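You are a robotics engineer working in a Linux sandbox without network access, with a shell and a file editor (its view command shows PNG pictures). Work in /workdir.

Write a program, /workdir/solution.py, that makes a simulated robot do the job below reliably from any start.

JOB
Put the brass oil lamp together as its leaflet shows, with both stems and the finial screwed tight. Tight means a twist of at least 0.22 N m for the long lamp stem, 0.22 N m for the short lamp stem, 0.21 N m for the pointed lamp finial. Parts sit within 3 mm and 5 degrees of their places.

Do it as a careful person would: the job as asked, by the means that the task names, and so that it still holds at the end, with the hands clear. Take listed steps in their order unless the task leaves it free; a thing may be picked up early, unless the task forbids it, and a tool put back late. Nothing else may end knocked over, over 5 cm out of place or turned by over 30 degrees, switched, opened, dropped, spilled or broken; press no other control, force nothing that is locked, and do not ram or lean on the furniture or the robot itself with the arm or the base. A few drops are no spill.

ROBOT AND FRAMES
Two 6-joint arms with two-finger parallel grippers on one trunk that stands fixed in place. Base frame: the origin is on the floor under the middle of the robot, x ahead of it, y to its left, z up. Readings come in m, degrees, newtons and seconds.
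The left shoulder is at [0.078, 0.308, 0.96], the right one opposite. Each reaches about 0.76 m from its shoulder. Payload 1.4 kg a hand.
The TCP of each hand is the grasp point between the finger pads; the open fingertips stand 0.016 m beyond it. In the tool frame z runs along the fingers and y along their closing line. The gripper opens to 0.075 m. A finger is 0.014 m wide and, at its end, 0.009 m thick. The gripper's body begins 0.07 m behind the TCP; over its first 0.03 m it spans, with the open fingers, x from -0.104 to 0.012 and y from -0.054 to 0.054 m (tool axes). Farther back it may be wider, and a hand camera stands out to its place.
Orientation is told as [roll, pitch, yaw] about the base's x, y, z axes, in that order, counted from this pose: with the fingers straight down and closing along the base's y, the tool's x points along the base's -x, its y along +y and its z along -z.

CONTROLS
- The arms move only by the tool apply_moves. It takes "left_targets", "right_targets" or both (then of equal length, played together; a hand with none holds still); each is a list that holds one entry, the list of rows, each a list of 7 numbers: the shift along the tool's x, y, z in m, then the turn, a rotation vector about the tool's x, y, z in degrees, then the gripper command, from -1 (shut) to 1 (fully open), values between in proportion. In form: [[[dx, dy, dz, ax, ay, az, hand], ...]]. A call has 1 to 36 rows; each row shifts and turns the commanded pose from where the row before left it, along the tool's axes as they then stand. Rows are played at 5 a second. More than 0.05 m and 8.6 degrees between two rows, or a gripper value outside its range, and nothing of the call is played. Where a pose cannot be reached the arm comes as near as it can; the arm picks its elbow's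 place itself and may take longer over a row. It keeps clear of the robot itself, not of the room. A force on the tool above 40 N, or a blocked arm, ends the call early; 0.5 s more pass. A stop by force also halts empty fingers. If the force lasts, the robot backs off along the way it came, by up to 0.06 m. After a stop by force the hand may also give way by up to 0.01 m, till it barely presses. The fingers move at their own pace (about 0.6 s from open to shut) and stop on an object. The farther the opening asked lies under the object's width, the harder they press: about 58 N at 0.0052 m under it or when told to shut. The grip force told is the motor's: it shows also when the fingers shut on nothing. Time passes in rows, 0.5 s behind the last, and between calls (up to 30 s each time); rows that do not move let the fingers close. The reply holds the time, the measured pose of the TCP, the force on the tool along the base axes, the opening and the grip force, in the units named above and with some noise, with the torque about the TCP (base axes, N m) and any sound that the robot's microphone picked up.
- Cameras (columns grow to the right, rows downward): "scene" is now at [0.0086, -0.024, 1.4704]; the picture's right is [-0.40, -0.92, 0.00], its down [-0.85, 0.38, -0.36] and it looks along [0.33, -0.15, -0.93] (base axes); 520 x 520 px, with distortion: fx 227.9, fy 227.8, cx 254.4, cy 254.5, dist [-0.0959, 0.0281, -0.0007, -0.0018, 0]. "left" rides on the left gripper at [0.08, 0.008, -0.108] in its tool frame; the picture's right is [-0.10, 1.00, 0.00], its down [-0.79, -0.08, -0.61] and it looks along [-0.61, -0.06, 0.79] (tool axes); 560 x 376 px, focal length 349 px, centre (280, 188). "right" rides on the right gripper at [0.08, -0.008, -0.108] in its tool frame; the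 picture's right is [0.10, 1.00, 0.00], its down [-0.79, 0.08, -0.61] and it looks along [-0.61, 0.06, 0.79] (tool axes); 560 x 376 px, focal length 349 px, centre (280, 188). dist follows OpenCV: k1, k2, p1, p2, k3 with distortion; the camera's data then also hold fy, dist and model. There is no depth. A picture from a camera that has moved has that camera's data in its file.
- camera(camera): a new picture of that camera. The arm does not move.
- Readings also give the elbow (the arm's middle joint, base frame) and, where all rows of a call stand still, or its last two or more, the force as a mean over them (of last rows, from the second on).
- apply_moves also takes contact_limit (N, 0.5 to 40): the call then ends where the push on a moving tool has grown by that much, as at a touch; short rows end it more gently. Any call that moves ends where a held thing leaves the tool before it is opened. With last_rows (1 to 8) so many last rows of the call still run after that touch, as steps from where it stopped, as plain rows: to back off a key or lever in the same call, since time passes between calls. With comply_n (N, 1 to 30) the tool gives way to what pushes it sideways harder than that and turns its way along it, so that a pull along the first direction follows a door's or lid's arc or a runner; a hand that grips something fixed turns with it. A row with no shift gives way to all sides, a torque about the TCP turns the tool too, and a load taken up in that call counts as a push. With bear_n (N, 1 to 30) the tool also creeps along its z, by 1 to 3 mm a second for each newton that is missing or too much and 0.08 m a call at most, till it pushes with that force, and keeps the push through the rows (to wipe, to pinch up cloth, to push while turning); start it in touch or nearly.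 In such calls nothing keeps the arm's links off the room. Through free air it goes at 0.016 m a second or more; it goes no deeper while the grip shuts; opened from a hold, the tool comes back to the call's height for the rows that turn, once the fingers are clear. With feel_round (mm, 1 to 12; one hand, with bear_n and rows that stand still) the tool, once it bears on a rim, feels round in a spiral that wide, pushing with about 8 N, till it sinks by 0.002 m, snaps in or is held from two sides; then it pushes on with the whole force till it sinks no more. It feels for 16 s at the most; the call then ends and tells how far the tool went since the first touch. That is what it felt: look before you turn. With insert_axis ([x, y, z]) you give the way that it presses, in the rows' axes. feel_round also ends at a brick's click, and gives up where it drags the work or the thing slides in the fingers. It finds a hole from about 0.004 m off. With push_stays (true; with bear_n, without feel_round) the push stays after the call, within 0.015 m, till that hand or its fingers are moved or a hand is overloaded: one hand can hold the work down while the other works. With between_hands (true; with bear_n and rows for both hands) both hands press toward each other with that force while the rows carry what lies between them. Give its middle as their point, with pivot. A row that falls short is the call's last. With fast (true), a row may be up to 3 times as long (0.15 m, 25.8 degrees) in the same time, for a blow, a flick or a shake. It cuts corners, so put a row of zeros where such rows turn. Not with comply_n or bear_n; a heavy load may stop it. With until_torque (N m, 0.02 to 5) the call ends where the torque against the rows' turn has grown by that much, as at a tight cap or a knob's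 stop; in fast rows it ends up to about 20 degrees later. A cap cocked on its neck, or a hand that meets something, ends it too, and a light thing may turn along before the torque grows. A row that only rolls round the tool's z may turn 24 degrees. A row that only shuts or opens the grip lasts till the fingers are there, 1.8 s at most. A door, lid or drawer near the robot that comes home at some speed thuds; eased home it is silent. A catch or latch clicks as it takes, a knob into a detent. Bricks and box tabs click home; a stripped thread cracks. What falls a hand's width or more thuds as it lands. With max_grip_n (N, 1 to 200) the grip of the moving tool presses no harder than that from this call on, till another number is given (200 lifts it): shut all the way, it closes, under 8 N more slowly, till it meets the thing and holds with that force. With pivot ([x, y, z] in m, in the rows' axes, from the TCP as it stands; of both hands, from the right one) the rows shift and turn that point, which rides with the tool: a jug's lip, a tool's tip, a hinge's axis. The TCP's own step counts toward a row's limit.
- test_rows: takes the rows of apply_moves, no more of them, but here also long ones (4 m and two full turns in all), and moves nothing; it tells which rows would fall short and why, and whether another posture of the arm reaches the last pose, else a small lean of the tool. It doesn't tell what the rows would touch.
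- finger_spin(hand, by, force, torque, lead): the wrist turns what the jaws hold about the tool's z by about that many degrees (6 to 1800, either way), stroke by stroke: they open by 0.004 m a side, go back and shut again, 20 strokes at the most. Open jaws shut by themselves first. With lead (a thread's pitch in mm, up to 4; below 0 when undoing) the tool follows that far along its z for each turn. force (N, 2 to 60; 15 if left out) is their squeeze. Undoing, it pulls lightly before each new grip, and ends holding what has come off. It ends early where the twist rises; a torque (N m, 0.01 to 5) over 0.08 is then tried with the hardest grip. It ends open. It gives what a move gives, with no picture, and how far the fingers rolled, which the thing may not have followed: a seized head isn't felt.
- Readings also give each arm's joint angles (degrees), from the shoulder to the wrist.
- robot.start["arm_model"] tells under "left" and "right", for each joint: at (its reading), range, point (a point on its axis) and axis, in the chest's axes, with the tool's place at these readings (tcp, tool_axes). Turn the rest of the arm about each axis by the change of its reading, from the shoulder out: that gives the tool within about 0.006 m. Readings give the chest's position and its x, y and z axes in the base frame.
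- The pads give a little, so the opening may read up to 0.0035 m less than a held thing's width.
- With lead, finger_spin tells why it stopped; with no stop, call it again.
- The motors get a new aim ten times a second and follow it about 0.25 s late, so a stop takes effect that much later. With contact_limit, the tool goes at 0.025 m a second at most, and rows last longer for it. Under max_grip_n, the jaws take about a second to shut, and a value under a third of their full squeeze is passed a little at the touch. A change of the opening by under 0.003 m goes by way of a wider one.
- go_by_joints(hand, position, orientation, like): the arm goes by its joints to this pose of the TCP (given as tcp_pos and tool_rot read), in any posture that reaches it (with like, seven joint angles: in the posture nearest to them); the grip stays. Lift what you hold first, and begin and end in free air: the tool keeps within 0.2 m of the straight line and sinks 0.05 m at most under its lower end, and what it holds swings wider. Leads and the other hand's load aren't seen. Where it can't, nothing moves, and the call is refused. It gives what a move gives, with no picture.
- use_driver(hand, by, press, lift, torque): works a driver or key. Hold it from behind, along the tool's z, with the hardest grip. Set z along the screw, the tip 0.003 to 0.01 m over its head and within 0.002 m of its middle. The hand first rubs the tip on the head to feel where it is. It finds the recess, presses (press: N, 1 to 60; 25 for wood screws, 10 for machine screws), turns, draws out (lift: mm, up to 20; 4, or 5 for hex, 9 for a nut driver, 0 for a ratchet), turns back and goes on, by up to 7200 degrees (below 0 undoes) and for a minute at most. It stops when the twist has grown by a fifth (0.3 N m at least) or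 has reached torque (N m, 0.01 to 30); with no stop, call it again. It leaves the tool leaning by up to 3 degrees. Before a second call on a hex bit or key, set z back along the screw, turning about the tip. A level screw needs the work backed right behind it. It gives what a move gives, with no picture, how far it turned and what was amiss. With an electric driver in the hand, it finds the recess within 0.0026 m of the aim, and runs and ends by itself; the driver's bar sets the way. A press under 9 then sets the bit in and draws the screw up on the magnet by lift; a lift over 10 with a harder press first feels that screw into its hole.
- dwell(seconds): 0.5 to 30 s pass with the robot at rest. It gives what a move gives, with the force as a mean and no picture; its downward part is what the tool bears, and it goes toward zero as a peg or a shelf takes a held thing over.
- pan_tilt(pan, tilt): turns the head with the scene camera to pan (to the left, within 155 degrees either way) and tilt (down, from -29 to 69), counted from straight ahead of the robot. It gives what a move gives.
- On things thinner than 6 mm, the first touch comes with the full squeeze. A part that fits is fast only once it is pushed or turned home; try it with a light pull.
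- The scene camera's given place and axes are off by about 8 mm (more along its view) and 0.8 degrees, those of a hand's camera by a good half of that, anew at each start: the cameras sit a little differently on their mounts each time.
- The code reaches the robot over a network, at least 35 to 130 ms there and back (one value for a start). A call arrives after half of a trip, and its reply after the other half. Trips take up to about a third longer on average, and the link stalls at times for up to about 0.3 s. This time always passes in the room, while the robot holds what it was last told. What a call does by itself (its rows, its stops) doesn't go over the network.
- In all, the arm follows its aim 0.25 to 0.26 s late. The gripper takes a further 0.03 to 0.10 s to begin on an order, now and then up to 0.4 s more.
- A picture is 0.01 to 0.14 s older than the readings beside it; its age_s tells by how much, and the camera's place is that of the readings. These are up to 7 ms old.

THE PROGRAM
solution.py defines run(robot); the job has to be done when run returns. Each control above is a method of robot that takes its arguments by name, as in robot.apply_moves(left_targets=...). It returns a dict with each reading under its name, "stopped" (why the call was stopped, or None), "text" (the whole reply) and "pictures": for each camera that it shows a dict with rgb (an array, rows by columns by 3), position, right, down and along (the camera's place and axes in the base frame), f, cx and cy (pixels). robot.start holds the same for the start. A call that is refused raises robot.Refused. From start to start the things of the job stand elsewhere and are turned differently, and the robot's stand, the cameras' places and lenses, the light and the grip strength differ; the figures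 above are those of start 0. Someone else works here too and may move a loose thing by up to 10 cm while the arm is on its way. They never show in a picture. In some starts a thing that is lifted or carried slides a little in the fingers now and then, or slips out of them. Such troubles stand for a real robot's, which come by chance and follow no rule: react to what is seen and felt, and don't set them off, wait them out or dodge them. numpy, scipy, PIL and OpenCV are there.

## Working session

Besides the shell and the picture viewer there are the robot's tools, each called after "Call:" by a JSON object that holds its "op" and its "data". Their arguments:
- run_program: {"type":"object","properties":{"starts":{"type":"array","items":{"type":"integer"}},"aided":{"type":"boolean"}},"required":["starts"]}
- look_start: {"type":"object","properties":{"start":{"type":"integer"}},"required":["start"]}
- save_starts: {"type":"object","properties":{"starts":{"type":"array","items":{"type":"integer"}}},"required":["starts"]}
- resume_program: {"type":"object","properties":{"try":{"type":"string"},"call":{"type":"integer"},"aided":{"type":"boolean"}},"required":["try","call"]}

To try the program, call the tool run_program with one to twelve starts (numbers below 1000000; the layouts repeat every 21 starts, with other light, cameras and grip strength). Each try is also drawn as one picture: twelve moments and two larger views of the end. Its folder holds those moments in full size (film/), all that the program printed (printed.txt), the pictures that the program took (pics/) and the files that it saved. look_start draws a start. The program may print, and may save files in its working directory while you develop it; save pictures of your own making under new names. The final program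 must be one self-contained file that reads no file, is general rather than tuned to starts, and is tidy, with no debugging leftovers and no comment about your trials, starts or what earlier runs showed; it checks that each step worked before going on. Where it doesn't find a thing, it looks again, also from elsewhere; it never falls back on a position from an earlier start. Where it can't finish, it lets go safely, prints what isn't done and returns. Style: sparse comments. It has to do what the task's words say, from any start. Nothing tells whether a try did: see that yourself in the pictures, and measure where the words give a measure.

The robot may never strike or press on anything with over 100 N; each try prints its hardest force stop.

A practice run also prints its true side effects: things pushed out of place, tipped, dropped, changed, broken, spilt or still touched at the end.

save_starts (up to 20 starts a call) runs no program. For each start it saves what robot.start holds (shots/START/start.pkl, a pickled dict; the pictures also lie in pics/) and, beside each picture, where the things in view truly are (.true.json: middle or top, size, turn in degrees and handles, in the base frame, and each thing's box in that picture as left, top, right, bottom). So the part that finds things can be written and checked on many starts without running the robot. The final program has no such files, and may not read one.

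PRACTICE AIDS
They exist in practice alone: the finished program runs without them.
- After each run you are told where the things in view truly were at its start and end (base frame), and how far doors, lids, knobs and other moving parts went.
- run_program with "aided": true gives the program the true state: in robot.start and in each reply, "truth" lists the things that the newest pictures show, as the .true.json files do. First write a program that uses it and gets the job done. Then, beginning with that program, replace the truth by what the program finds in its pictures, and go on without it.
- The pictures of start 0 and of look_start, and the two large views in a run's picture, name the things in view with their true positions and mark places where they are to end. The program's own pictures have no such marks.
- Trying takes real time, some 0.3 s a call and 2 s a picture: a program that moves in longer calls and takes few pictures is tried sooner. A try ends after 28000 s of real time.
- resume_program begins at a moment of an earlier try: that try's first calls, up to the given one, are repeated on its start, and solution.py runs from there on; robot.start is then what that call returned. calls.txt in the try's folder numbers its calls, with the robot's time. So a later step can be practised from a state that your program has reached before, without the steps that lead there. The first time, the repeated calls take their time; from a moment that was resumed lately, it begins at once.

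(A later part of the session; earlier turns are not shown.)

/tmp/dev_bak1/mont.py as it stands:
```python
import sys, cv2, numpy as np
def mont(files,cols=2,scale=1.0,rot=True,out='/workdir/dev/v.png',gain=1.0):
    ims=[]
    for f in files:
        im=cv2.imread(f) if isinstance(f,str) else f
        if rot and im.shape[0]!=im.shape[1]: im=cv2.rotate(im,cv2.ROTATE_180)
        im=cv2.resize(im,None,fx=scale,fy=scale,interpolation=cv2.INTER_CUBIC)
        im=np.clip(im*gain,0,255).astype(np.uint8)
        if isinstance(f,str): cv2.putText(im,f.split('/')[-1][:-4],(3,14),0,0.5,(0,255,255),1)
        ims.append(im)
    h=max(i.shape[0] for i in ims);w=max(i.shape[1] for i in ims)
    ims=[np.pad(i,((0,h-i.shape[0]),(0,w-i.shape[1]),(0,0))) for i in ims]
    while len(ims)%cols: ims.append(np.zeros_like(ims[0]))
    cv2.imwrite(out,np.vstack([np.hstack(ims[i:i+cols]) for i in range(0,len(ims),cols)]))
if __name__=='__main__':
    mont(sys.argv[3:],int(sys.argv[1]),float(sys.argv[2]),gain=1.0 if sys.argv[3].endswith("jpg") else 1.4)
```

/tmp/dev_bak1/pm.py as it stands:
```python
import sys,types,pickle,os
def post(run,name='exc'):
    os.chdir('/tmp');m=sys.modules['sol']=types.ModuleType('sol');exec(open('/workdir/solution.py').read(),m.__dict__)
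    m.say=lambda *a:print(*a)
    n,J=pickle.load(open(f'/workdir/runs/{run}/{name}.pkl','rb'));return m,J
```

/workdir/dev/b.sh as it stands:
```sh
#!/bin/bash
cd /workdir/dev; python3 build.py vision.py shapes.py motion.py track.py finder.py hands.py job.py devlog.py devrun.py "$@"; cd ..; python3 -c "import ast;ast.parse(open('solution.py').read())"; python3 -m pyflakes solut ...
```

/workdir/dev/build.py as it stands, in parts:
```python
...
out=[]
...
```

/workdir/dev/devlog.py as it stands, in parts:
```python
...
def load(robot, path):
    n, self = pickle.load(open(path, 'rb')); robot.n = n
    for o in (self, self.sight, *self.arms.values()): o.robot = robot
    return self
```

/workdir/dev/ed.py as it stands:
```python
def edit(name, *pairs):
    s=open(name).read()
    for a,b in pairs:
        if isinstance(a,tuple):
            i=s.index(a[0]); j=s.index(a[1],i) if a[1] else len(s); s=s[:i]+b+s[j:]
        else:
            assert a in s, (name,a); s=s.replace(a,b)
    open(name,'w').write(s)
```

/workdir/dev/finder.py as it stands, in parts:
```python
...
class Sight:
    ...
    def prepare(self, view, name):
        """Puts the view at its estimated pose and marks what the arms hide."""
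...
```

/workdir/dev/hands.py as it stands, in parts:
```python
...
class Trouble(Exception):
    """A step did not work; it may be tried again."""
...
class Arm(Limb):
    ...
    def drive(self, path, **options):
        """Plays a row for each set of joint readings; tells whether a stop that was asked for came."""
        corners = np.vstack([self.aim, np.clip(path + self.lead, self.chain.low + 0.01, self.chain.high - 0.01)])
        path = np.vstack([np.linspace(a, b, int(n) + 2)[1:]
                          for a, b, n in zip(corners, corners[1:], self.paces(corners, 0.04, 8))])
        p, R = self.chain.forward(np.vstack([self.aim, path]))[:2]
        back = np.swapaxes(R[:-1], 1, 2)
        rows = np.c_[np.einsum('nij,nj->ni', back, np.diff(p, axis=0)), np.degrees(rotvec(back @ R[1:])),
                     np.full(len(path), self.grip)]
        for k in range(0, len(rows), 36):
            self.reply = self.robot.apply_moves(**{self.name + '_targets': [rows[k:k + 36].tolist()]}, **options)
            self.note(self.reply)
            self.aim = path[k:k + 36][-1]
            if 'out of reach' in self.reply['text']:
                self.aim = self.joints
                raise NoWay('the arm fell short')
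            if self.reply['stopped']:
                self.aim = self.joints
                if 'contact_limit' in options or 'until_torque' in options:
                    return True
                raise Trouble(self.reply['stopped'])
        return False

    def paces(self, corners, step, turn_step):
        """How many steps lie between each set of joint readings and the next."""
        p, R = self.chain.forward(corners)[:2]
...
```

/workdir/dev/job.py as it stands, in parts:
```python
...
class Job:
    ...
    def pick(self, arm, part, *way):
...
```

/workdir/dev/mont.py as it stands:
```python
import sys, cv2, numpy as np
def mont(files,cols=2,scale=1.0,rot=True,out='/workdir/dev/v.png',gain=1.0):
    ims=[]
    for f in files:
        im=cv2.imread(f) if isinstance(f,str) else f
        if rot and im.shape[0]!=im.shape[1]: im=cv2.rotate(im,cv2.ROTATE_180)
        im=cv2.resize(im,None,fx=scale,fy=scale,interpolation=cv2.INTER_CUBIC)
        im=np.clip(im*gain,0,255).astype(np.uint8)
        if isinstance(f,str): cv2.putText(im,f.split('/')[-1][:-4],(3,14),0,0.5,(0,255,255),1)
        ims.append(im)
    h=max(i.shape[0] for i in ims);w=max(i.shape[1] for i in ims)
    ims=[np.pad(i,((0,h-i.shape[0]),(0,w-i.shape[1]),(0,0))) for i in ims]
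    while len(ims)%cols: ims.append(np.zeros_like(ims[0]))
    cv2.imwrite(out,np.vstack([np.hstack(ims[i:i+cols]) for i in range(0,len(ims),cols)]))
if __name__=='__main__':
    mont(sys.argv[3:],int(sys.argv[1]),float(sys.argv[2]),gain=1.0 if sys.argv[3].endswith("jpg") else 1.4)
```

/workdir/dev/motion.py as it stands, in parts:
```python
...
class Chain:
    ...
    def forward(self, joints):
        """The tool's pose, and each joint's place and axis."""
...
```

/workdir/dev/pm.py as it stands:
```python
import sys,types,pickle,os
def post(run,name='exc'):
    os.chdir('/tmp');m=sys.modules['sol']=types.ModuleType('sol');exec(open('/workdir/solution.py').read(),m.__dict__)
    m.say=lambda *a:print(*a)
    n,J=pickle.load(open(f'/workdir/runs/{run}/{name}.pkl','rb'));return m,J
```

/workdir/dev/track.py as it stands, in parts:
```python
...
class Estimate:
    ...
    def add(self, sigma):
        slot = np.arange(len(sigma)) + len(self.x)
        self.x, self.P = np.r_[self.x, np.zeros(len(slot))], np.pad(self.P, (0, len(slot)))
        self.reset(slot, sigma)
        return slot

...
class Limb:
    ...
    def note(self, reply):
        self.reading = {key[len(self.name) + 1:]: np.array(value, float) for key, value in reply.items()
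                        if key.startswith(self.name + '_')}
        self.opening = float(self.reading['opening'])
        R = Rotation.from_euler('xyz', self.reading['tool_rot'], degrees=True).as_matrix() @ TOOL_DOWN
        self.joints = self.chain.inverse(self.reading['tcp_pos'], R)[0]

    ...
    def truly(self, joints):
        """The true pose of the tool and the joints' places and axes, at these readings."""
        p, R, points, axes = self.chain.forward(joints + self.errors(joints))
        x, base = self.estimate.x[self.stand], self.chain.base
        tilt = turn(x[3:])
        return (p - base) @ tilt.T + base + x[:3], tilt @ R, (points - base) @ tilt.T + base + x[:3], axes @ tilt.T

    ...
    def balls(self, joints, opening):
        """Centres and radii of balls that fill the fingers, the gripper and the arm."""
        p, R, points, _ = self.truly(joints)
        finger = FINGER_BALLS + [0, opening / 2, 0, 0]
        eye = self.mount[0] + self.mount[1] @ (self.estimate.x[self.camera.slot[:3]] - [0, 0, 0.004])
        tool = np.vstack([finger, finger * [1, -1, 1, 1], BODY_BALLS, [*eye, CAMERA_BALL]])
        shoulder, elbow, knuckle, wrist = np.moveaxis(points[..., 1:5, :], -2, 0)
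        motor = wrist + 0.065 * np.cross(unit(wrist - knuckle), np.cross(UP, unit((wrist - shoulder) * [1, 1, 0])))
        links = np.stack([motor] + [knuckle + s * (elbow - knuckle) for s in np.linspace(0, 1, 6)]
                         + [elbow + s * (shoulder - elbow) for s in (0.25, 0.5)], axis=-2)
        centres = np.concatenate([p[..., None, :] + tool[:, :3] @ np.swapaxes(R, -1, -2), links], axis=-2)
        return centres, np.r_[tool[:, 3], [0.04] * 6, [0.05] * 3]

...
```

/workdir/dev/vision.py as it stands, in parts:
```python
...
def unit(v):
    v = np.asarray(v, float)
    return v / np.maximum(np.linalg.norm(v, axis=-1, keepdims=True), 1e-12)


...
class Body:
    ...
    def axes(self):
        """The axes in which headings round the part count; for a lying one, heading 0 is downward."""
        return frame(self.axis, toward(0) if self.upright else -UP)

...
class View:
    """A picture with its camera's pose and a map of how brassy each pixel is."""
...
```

Call:
{"op": "run_program", "data": {"starts": [3], "aided": true}}

```text
start 3: the program ran to its end; ended at 456 s after 226 calls; force stops 0; side effects: none; picture: runs/025_start3/film.png
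truly, at the start (base frame, m): lamp foot middle [0.496, -0.139, 0.773], turned 76.0 degrees; round drip dish middle [0.704, -0.073, 0.744], turned -54.0 degrees; ribbed lamp bead middle [0.451, 0.11, 0.745], turned -81.0 degrees; spouted oil dish middle [0.638, -0.271, 0.745], turned -163.0 degrees; long lamp stem middle [0.317, 0.035, 0.79], turned -1.0 degrees; short lamp stem middle [0.419, 0.033, 0.777], turned -122.0 degrees; pointed lamp finial middle [0.564, -0.012, 0.762], turned 107.0 degrees; red sweet box lid middle [0.28, 0.429, 0.731], turned to -0.0 degrees (shut 90.0, open 0.0); red sweet box tuck flap middle [0.341, 0.49, 0.731], turned to -0.0 degrees (shut 90.0, open 0.0); red sweet box left lid wing middle [0.206, 0.504, 0.731], turned to 0.0 degrees (shut 90.0, open 0.0); red sweet box back wall middle [0.217, 0.365, 0.731], turned to -0.0 degrees (shut 90.0, open 0.0); red sweet box right lid wing middle [0.356, 0.354, 0.731], turned to 0.0 degrees (shut 90.0, open 0.0); red sweet box right back ear middle [0.298, 0.282, 0.731], turned to 0.0 degrees (shut 90.0, open 0.0); red sweet box middle [0.152, 0.301, 0.731], turned -45.0 degrees; red sweet box right outer wall middle [0.241, 0.211, 0.731], turned to -0.0 degrees (shut 90.0, open 0.0); red sweet box right wall top middle [0.266, 0.186, 0.731], turned to 0.0 degrees (shut 90.0, open 0.0)
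truly, at the end (base frame, m): lamp foot middle [0.496, -0.139, 0.773], turned 76.0 degrees; round drip dish middle [0.704, -0.073, 0.744], turned -54.0 degrees; ribbed lamp bead middle [0.469, 0.081, 0.745], turned -71.0 degrees; spouted oil dish middle [0.638, -0.271, 0.745], turned -163.0 degrees; long lamp stem middle [0.33, -0.054, 0.79], turned -113.0 degrees; short lamp stem middle [0.407, 0.169, 0.777], turned 108.0 degrees; pointed lamp finial middle [0.604, 0.095, 0.762], turned 169.0 degrees; red sweet box right inner wall middle [0.291, 0.161, 0.731], turned to 0.0 degrees (shut 90.0, open 0.0); leaflet middle [0.779, 0.121, 0.863], turned -45.0 degrees; red sweet box right wall top middle [0.266, 0.186, 0.731], turned to 0.0 degrees (shut 90.0, open 0.0); red sweet box right back ear middle [0.298, 0.282, 0.731], turned to 0.0 degrees (shut 90.0, open 0.0); red sweet box right lid wing middle [0.356, 0.354, 0.731], turned to 0.0 degrees (shut 90.0, open 0.0); red sweet box right outer wall middle [0.241, 0.211, 0.731], turned to -0.0 degrees (shut 90.0, open 0.0); red sweet box right front ear middle [0.17, 0.155, 0.731], turned to -0.0 degrees (shut 90.0, open 0.0); red sweet box lid middle [0.28, 0.429, 0.731], turned to -0.0 degrees (shut 90.0, open 0.0); red sweet box back wall middle [0.217, 0.365, 0.731], turned to -0.0 degrees (shut 90.0, open 0.0)
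truly, parts that move: red sweet box lid turns from 90 (shut) to 0 (open) degrees: -0 at the start, -0 to -0 on the way, -0 at the end; red sweet box tuck flap turns from 90 (shut) to 0 (open) degrees: -0 at the start, -0 to -0 on the way, -0 at the end; red sweet box left lid wing turns from 90 (shut) to 0 (open) degrees: 0 at the start, 0 to 0 on the way, 0 at the end; red sweet box back wall turns from 90 (shut) to 0 (open) degrees: -0 at the start, -0 to -0 on the way, -0 at the end; red sweet box right lid wing turns from 90 (shut) to 0 (open) degrees: 0 at the start, 0 to 0 on the way, 0 at the end; red sweet box right back ear turns from 90 (shut) to 0 (open) degrees: 0 at the start, 0 to 0 on the way, 0 at the end; red sweet box right outer wall turns from 90 (shut) to 0 (open) degrees: -0 at the start, -0 to -0 on the way, -0 at the end; red sweet box right wall top turns from 90 (shut) to 0 (open) degrees: 0 at the start, 0 to 0 on the way, 0 at the end
long stem 1 ([0.33, -0.054, 0.79], -113.0, 0)
short stem 1 ([0.407, 0.169, 0.777], 108.0, 0)
bead 0 ([0.469, 0.081, 0.745], -71.0, 0)
finial 2 ([0.604, 0.095, 0.762], 169.0, 0)
```

```bash
cd /workdir/runs/025_start3; tail -n +16 log.txt | grep -v "look" | cut -c1-200
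```

```text
leaflet 10244 [[0.71, 0.71, 0.0], [0.71, -0.71, -0.0]] [742.5 893. ] table 17417
CHECKPOINT top2 19
pick long stem right 0 (np.int64(25),)
[29] shut t=55 tcp [312.1  36.2 804.6] aim- [-0.3 -1.4  0.4] [-0.1 -0.1 -0.1] F [0. 0. 3.] M [-0.08, 0.0, -0.01] op 32.7 g 58.4
      in hand [-1.7 -0.   0.4] lean 25.0 side 0.1 op 32.7
      in hand [-1.5  0.1  0.3] lean 25.0 side 0.0 op 32.7
DROPPED long stem
      long stem mid [312.7 -39.7 748.9] tilt [ 48.5 -30.5] True true ([0.316, -0.042, 0.747], 57.0, 90)
      long stem mid [312.3 -40.3 748.2] tilt [ 48.6 -30.4] True true ([0.316, -0.042, 0.747], 57.0, 90)
pick long stem right 0 (np.int64(60), np.int64(0))
[54] shut t=100 tcp [324.4 -47.4 754.1] aim- [-0.3  0.1  1.3] [ 0.4 -0.1  0. ] F [ 0.1 -0.7 -0.4] M [0.01, 0.13, -0.02] op 33.0 g 58.7
      in hand [-3.   0.   5.3] lean 60.0 side -0.0 op 33.0
      in hand [-3.7  0.3  4.9] lean 60.0 side -0.7 op 33.0
put down [325.  -50.  731.7] [0. 0. 1.] (np.int64(70), np.float64(0.0))
      in hand [-3.3  0.2  4.6] lean 60.2 side -0.7 op 33.0
      in hand [-3.1  0.2  4.4] lean 60.1 side -0.7 op 33.0
  [62] apply_moves stopped: stopped in row 6 (right hand): the force on the tool changed by as much as was asked; the commanded pose now lies on the row's line, as far along as t
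[62] set down t=114 tcp [325.5 -56.1 804. ] aim- [-6.5 -6.4 -8.9] [-2.3  2.5 -0.9] F [ 1.   0.  -2.9] M [0.11, -0.09, -0.03] op 33.0 g 58.3
      long stem mid [326.7 -51.  791.6] tilt [-0. -0.] True true ([0.33, -0.054, 0.79], -113.0, 0)
CHECKPOINT top4 65
pick short stem right 15 (np.int64(25),)
[73] shut t=127 tcp [414.   35.2 778.5] aim- [-1.6 -0.8 -0.1] [-0.  -0.1 -0. ] F [-0.1 -1.9  2.2] M [0.03, 0.02, 0.0] op 33.4 g 58.6
      in hand [-1.3  0.   0.7] lean 25.0 side 0.1 op 33.4
      in hand [-1.5  0.1  0.3] lean 24.8 side 0.2 op 33.4
DROPPED short stem
      miss [('lamp foot', array([ 0., 31.]), False)]
      short stem mid [398.2 176.6 748.7] tilt [ -0.4 -57.3] True true ([0.406, 0.175, 0.747], 179.0, 90)
      miss [('oil dish', array([ 8., 36.]), False), ('drip dish', array([ 0., 24.]), False)]
      miss [('oil dish', array([ 8., 36.]), False)]
      short stem mid [398.2 177.  748.5] tilt [ -0.5 -57.3] True true ([0.406, 0.175, 0.747], 179.0, 90)
pick short stem right 0 (np.int64(40), np.int64(180))
      shaken
[102] shut t=183 tcp [398.2 174.5 755.4] aim- [-0.4 -0.1  0.4] [-0.1  0.  -0. ] F [1.3 2.3 0.4] M [-0.14, 0.04, -0.08] op 33.3 g 58.6
      in hand [5.6 0.  4.5] lean -39.9 side 0.0 op 33.3
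      in hand [5.8 0.1 3.6] lean -40.6 side 0.6 op 33.3
put down [400.  175.  731.1] [0. 0. 1.] (np.int64(-60), np.float64(0.0))
      in hand [6.1 0.2 3.1] lean -40.8 side -0.1 op 33.1
      in hand [6.3 0.2 2.9] lean -41.1 side -0.4 op 33.1
  [110] apply_moves stopped: stopped in row 7 (right hand): the force on the tool changed by as much as was asked; the commanded pose now lies on the row's line, as far along as t
[110] set down t=196 tcp [405.  169.2 779. ] aim- [ 1.  -5.2 -8.4] [-2.2 -1.1 -0. ] F [ 6.8  3.8 -1.3] M [-0.07, -0.07, -0.09] op 33.1 g 59.0
      short stem mid [401. 173. 778.] tilt [0. 0.] True true ([0.407, 0.169, 0.777], 108.0, 0)
CHECKPOINT top3 113
pick bead right 0 (np.int64(25),)
[125] shut t=216 tcp [443.8 112.9 752. ] aim- [-0.6  0.1 -0.1] [ 0.   0.2 -0.1] F [-1.1  0.7 -0.1] M [-0.01, 0.03, 0.04] op 49.2 g 58.7
      in hand [-2.4 -0.   1.2] lean 25.1 side -0.2 op 49.2
      in hand [-3.2  0.3  1. ] lean 26.3 side -0.2 op 49.2
DROPPED bead
      bead mid [465.2  86.6 745.7] tilt [-0.  0.] True true ([0.469, 0.081, 0.745], -71.0, 0)
CHECKPOINT top6 135
pick finial right 0 (np.int64(25),)
[145] shut t=252 tcp [559.3  -6.8 750.4] aim- [-0.2 -0.6  0.7] [-0.   0.1  0.1] F [-5.6 -2.8 -0.1] M [0.12, -0.03, 0.04] op 30.6 g 58.8
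      in hand [-2.6  0.   0.5] lean 25.1 side -0.1 op 30.6
      in hand [-2.9  0.   0.1] lean 24.6 side -0.1 op 30.6
DROPPED finial
      miss [('lamp foot', array([ 7.5, 41. ]), False)]
      finial mid [493.  212.3 745.7] tilt [-33.1 -46.6] True true ([0.501, 0.208, 0.744], 167.0, 95)
      miss [('lamp foot', array([ 0., 39.]), False)]
      finial mid [493.5 212.7 744.3] tilt [-33.7 -46. ] True true ([0.501, 0.208, 0.744], 167.0, 95)
pick finial left 0 (np.int64(50), np.int64(180))
[189] shut t=343 tcp [505.3 219.4 751.5] aim- [-1.3  0.8  0.3] [-0.2  0.2  0.3] F [ 2.6 -2.2  0.8] M [-0.09, 0.08, -0.01] op 30.4 g 58.6
      in hand [4.7 0.  5.4] lean -49.8 side -0.3 op 30.4
      in hand [ 4.3 -0.1  5.7] lean -47.9 side 1.4 op 30.4
put down [500.  193.1 747.1] [ 0.   1.  -0.1] (np.int64(-180), np.float64(0.0))
      in hand [4.4 0.  5.6] lean -47.3 side 2.1 op 30.4
      miss [('drip dish', array([ 71.6, 189. ]), False)]
      in hand [ 4.9 -0.1  5.1] lean -46.6 side 2.0 op 30.4
[197] set down t=386 tcp [500.7 213.6 751.5] aim- [-0.6 -0.  -1.9] [-0.1  0.3  0.2] F [-0.1 -1.   0. ] M [0.08, 0.09, 0.01] op 30.4 g 58.9
      finial mid [500.5 223.6 744.5] tilt [ 2.1 57.1] True true ([0.505, 0.221, 0.744], 15.0, 94)
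      finial mid [501.  225.  743.7] tilt [-0.6 57.1] True true ([0.505, 0.221, 0.744], 15.0, 94)
pick finial left 0 (np.int64(60), np.int64(0))
[214] shut t=413 tcp [501.5 212.3 753. ] aim- [0.6 1.2 0.1] [ 0.3 -0.1 -0. ] F [-2.8 -0.4  1.7] M [0.09, -0.02, -0.01] op 30.7 g 58.8
      in hand [-4.3 -0.   6.3] lean 59.0 side -0.2 op 30.7
      in hand [-5.3 -0.1  5.6] lean 58.2 side -0.5 op 30.7
put down [600.  100.  730.1] [0. 0. 1.] (np.int64(-25), np.float64(-10.74032531758181))
      in hand [-5.6 -0.1  6.2] lean 58.3 side -0.5 op 30.7
      in hand [-5.7 -0.1  6.5] lean 58.2 side -0.3 op 30.7
  [222] apply_moves stopped: stopped in row 7 (left hand): the force on the tool changed by as much as was asked; the commanded pose now lies on the row's line, as far along as th
[222] set down t=452 tcp [597.1 101.  752.7] aim- [-7.3  0.4 -1.5] [0.2 1.9 0.1] F [ 4.6 -1.9 -2.3] M [0.02, 0.04, 0.0] op 30.7 g 59.1
      finial mid [600.6  98.5 762. ] tilt [ 0. -0.] True true ([0.604, 0.095, 0.762], 169.0, 0)
```

```bash
cd /workdir/dev; python3 - <<'EOF'
import pickle,numpy as np,glob,re
seen=set()
for f in glob.glob('/workdir/runs/02*/calls.pkl'):
    for k,kw,r,t in pickle.load(open(f,'rb')):
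        s=r.get('stopped')
        if s:
            key=re.sub(r'[-\d.]+|left|right','#',s)
            if key not in seen: seen.add(key); print(s,'\n')
EOF
grep -n "miss" -B1 -A1 ../runs/025_start3/log.txt | cut -c1-200 | head -30
```

```text
stopped in row 20 (right hand): the torque grew by the amount asked; the commanded pose is now the measured one 

stopped in row 7 (right hand): the held thing left the tool; the commanded pose is now the measured one 

stopped in row 12 (right hand): the force on the tool changed by as much as was asked; the commanded pose now lies on the row's line, as far along as the tool got 

stopped in row 19 (left hand): the arm was blocked (forearm on something outside); the commanded pose is now the measured one 

61-DROPPED short stem
62:      miss [('lamp foot', array([ 0., 31.]), False)]
63-[81] look scene [ 0.3  0.3 -0.2] [-0.  0. -0.] drip 0.89/98 long 0.74/32 shor 0.81/17 oil  0.81/36 fini 0.86/19 ['FRESH short stem']
--
68-[88] look right [ 0.3 -0.5 -0. ] [-0.1 -0.  -0.1] bead 0.88/82 shor 0.93/109 
69:      miss [('oil dish', array([ 8., 36.]), False), ('drip dish', array([ 0., 24.]), False)]
70:      miss [('oil dish', array([ 8., 36.]), False)]
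71-[89] look scene [-0.   0.  -0.1] [-0. -0. -0.] long 0.78/40 shor 0.87/34 
--
114-DROPPED finial
115:      miss [('lamp foot', array([ 7.5, 41. ]), False)]
116-[153] look scene [-0.  0. -0.] [-0. -0.  0.] drip 0.88/98 long 0.71/17 shor 0.90/35 oil  0.87/34 
--
121-[161] look right [ 1.2 -0.6 -0.5] [ 0. -0. -0.] drip 0.88/42 bead 0.84/98 shor 0.84/141 fini 0.81/75 
122:      miss [('lamp foot', array([ 0., 39.]), False)]
123-[162] look scene [ 0. -0. -0.] [ 0.  0. -0.] drip 0.88/98 long 0.76/12 shor 0.76/6 oil  0.86/35 
--
144-      in hand [4.4 0.  5.6] lean -47.3 side 2.1 op 30.4
145:      miss [('drip dish', array([ 71.6, 189. ]), False)]
146-[195] look left [-0.1 -1.1 -0.6] [-0.1  0.1  0. ] lamp 0.71/59 long 0.81/68 bead 0.75/20 shor 0.71/170 oil  0.71/42 fini 0.60/53 
```

```bash
cd /workdir/dev; cat > g4.py <<'EOF'
from pm import *
import numpy as np, cv2, glob, json
from mont import mont
run=sys.argv[1];m,J=post(run,sys.argv[2]);S=J.sight
calls=pickle.load(open(f'/workdir/runs/{run}/calls.pkl','rb'))
pics=sorted(glob.glob(f'/workdir/runs/{run}/pics/*_scene.png'))
ns=[i+1 for i,c in enumerate(calls) if c[0]=='camera' and c[1]['camera']=='scene']
pics=pics[-len(ns):];ims=[]
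for n in map(int,sys.argv[3].split(',')):
    f=pics[ns.index(n)];pic=json.load(open(f[:-3]+'json'));pic['rgb']=cv2.imread(f)[:,:,::-1]
    last=[c for c in calls[:n] if c[0]=='apply_moves'][-1][2]
    for a in J.arms.values(): a.note(last)
    if 'f' not in pic: print(pic.keys())
    v=S.prepare(m.View(pic),'scene');im=cv2.imread(f)
    cv2.drawContours(im,cv2.findContours((v.hidden>0).astype(np.uint8),cv2.RETR_LIST,cv2.CHAIN_APPROX_NONE)[0],-1,(0,0,255));ims.append(im)
mont(ims,3,1.1,gain=1.3)
EOF
python3 g4.py 025_start3 top2 81,89,153
```

```text
(no output)
```

View /workdir/dev/v.png

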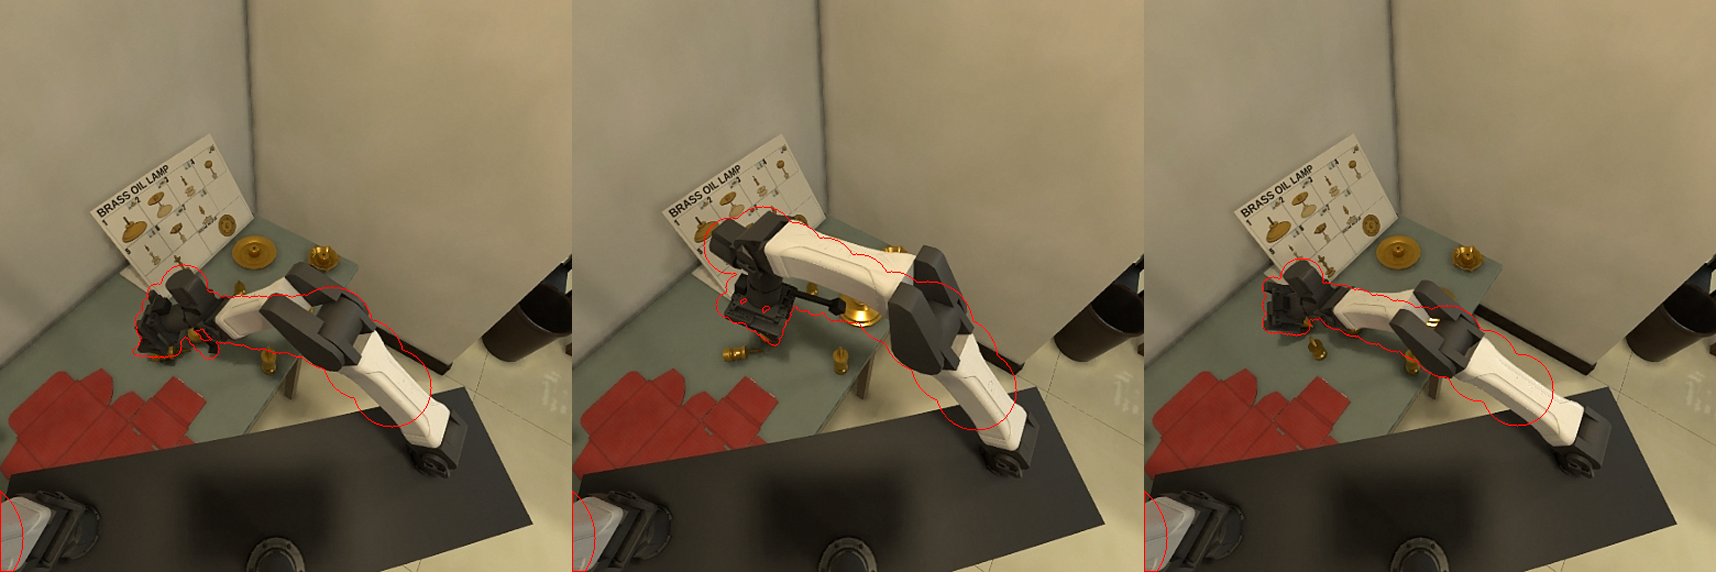

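```bash
cd /workdir/dev; cat > /tmp/e.py <<'EOF'
import sys; sys.path.insert(0,'/workdir/dev')
from ed import edit
edit('track.py',
 ("        p, R, points, _ = self.truly(joints)\n        finger","        p, R, points, axes = self.truly(joints)\n        finger"),
 (("        motor = wrist + 0.065","        centres = np.concatenate([p[..., None"),'''        motor = wrist + 0.065 * np.cross(unit(wrist - knuckle), axes[..., 1, :])
        crank = elbow + 0.058 * np.cross(unit(knuckle - elbow), axes[..., 1, :])
        links = np.stack([motor] + [knuckle + s * (crank - knuckle) for s in np.linspace(0, 1, 6)]
                         + [elbow + s * (shoulder - elbow) for s in (0, 0.25, 0.5)], axis=-2)
'''),
 ("[0.04] * 6, [0.05] * 3]","[0.04] * 6, [0.05] * 4]"))
edit('hands.py',
 (("            if self.reply['stopped']:\n","        return False"),'''            if self.reply['stopped']:
                self.aim = self.joints
                if 'as far along as the tool got' in self.reply['stopped']:
                    way = np.linspace(corners[0], corners[-1], 200)
                    self.aim = way[np.linalg.norm(self.chain.forward(way)[0] - self.reading['tcp_pos'], axis=1).argmin()]
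                if 'by as much as was asked' in self.reply['stopped'] or 'by the amount asked' in self.reply['stopped']:
                    return True
                raise Trouble(self.reply['stopped'])
'''))
EOF
python3 /tmp/e.py && ./b.sh; python3 g4.py 025_start3 top2 81,89,153; cat > s1.py <<'EOF'
import sys,glob,re,pickle,numpy as np
for d in sorted(sum((glob.glob(f'/workdir/runs/{a}*') for a in sys.argv[1:]),[])):
    L=open(d+'/log.txt').read().split('\n');out=[];taps=0
    for l in L:
        if l.startswith('CHECKPOINT'): out.append('\n  '+l.split()[1][:4]+'@'+l.split()[2])
        elif l.startswith('pick'): out.append('pick('+re.sub(r'np.int64|[(),]','',l[5:])+')')
        elif l.startswith(('TROUBLE','EXC','NOWAY')): out.append('!!'+l[:150])
        elif l.startswith(('put down','tow','screw')): out.append(re.sub(r'np.\w+64|\s+',' ',l)[:44] if l.startswith('screw') else l[:3].upper())
        elif 'TRUE MOVE' in l: out.append('<'+l.strip()[:90]+'>')
        elif l.startswith('   TAP'): taps+=1
        elif l.startswith('   IN?'): out.append('in%d'%taps);taps=0
        elif 'TWIST' in l: t=eval(l[l.index('['):l.index(']')+1]);out.append('tw%.2f/%d'%(np.mean(t[-2:]),len(t)))
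        elif 'reseat' in l: out.append('R')
        elif 'shaken' in l: out.append('s')
        elif l.startswith('      miss'): out.append('m')
        elif l.startswith('   seat'): out.append('seat'+l.split()[1])
    print(d.split('/')[-1],' '.join(out))
EOF
```

```text
(no output)
```

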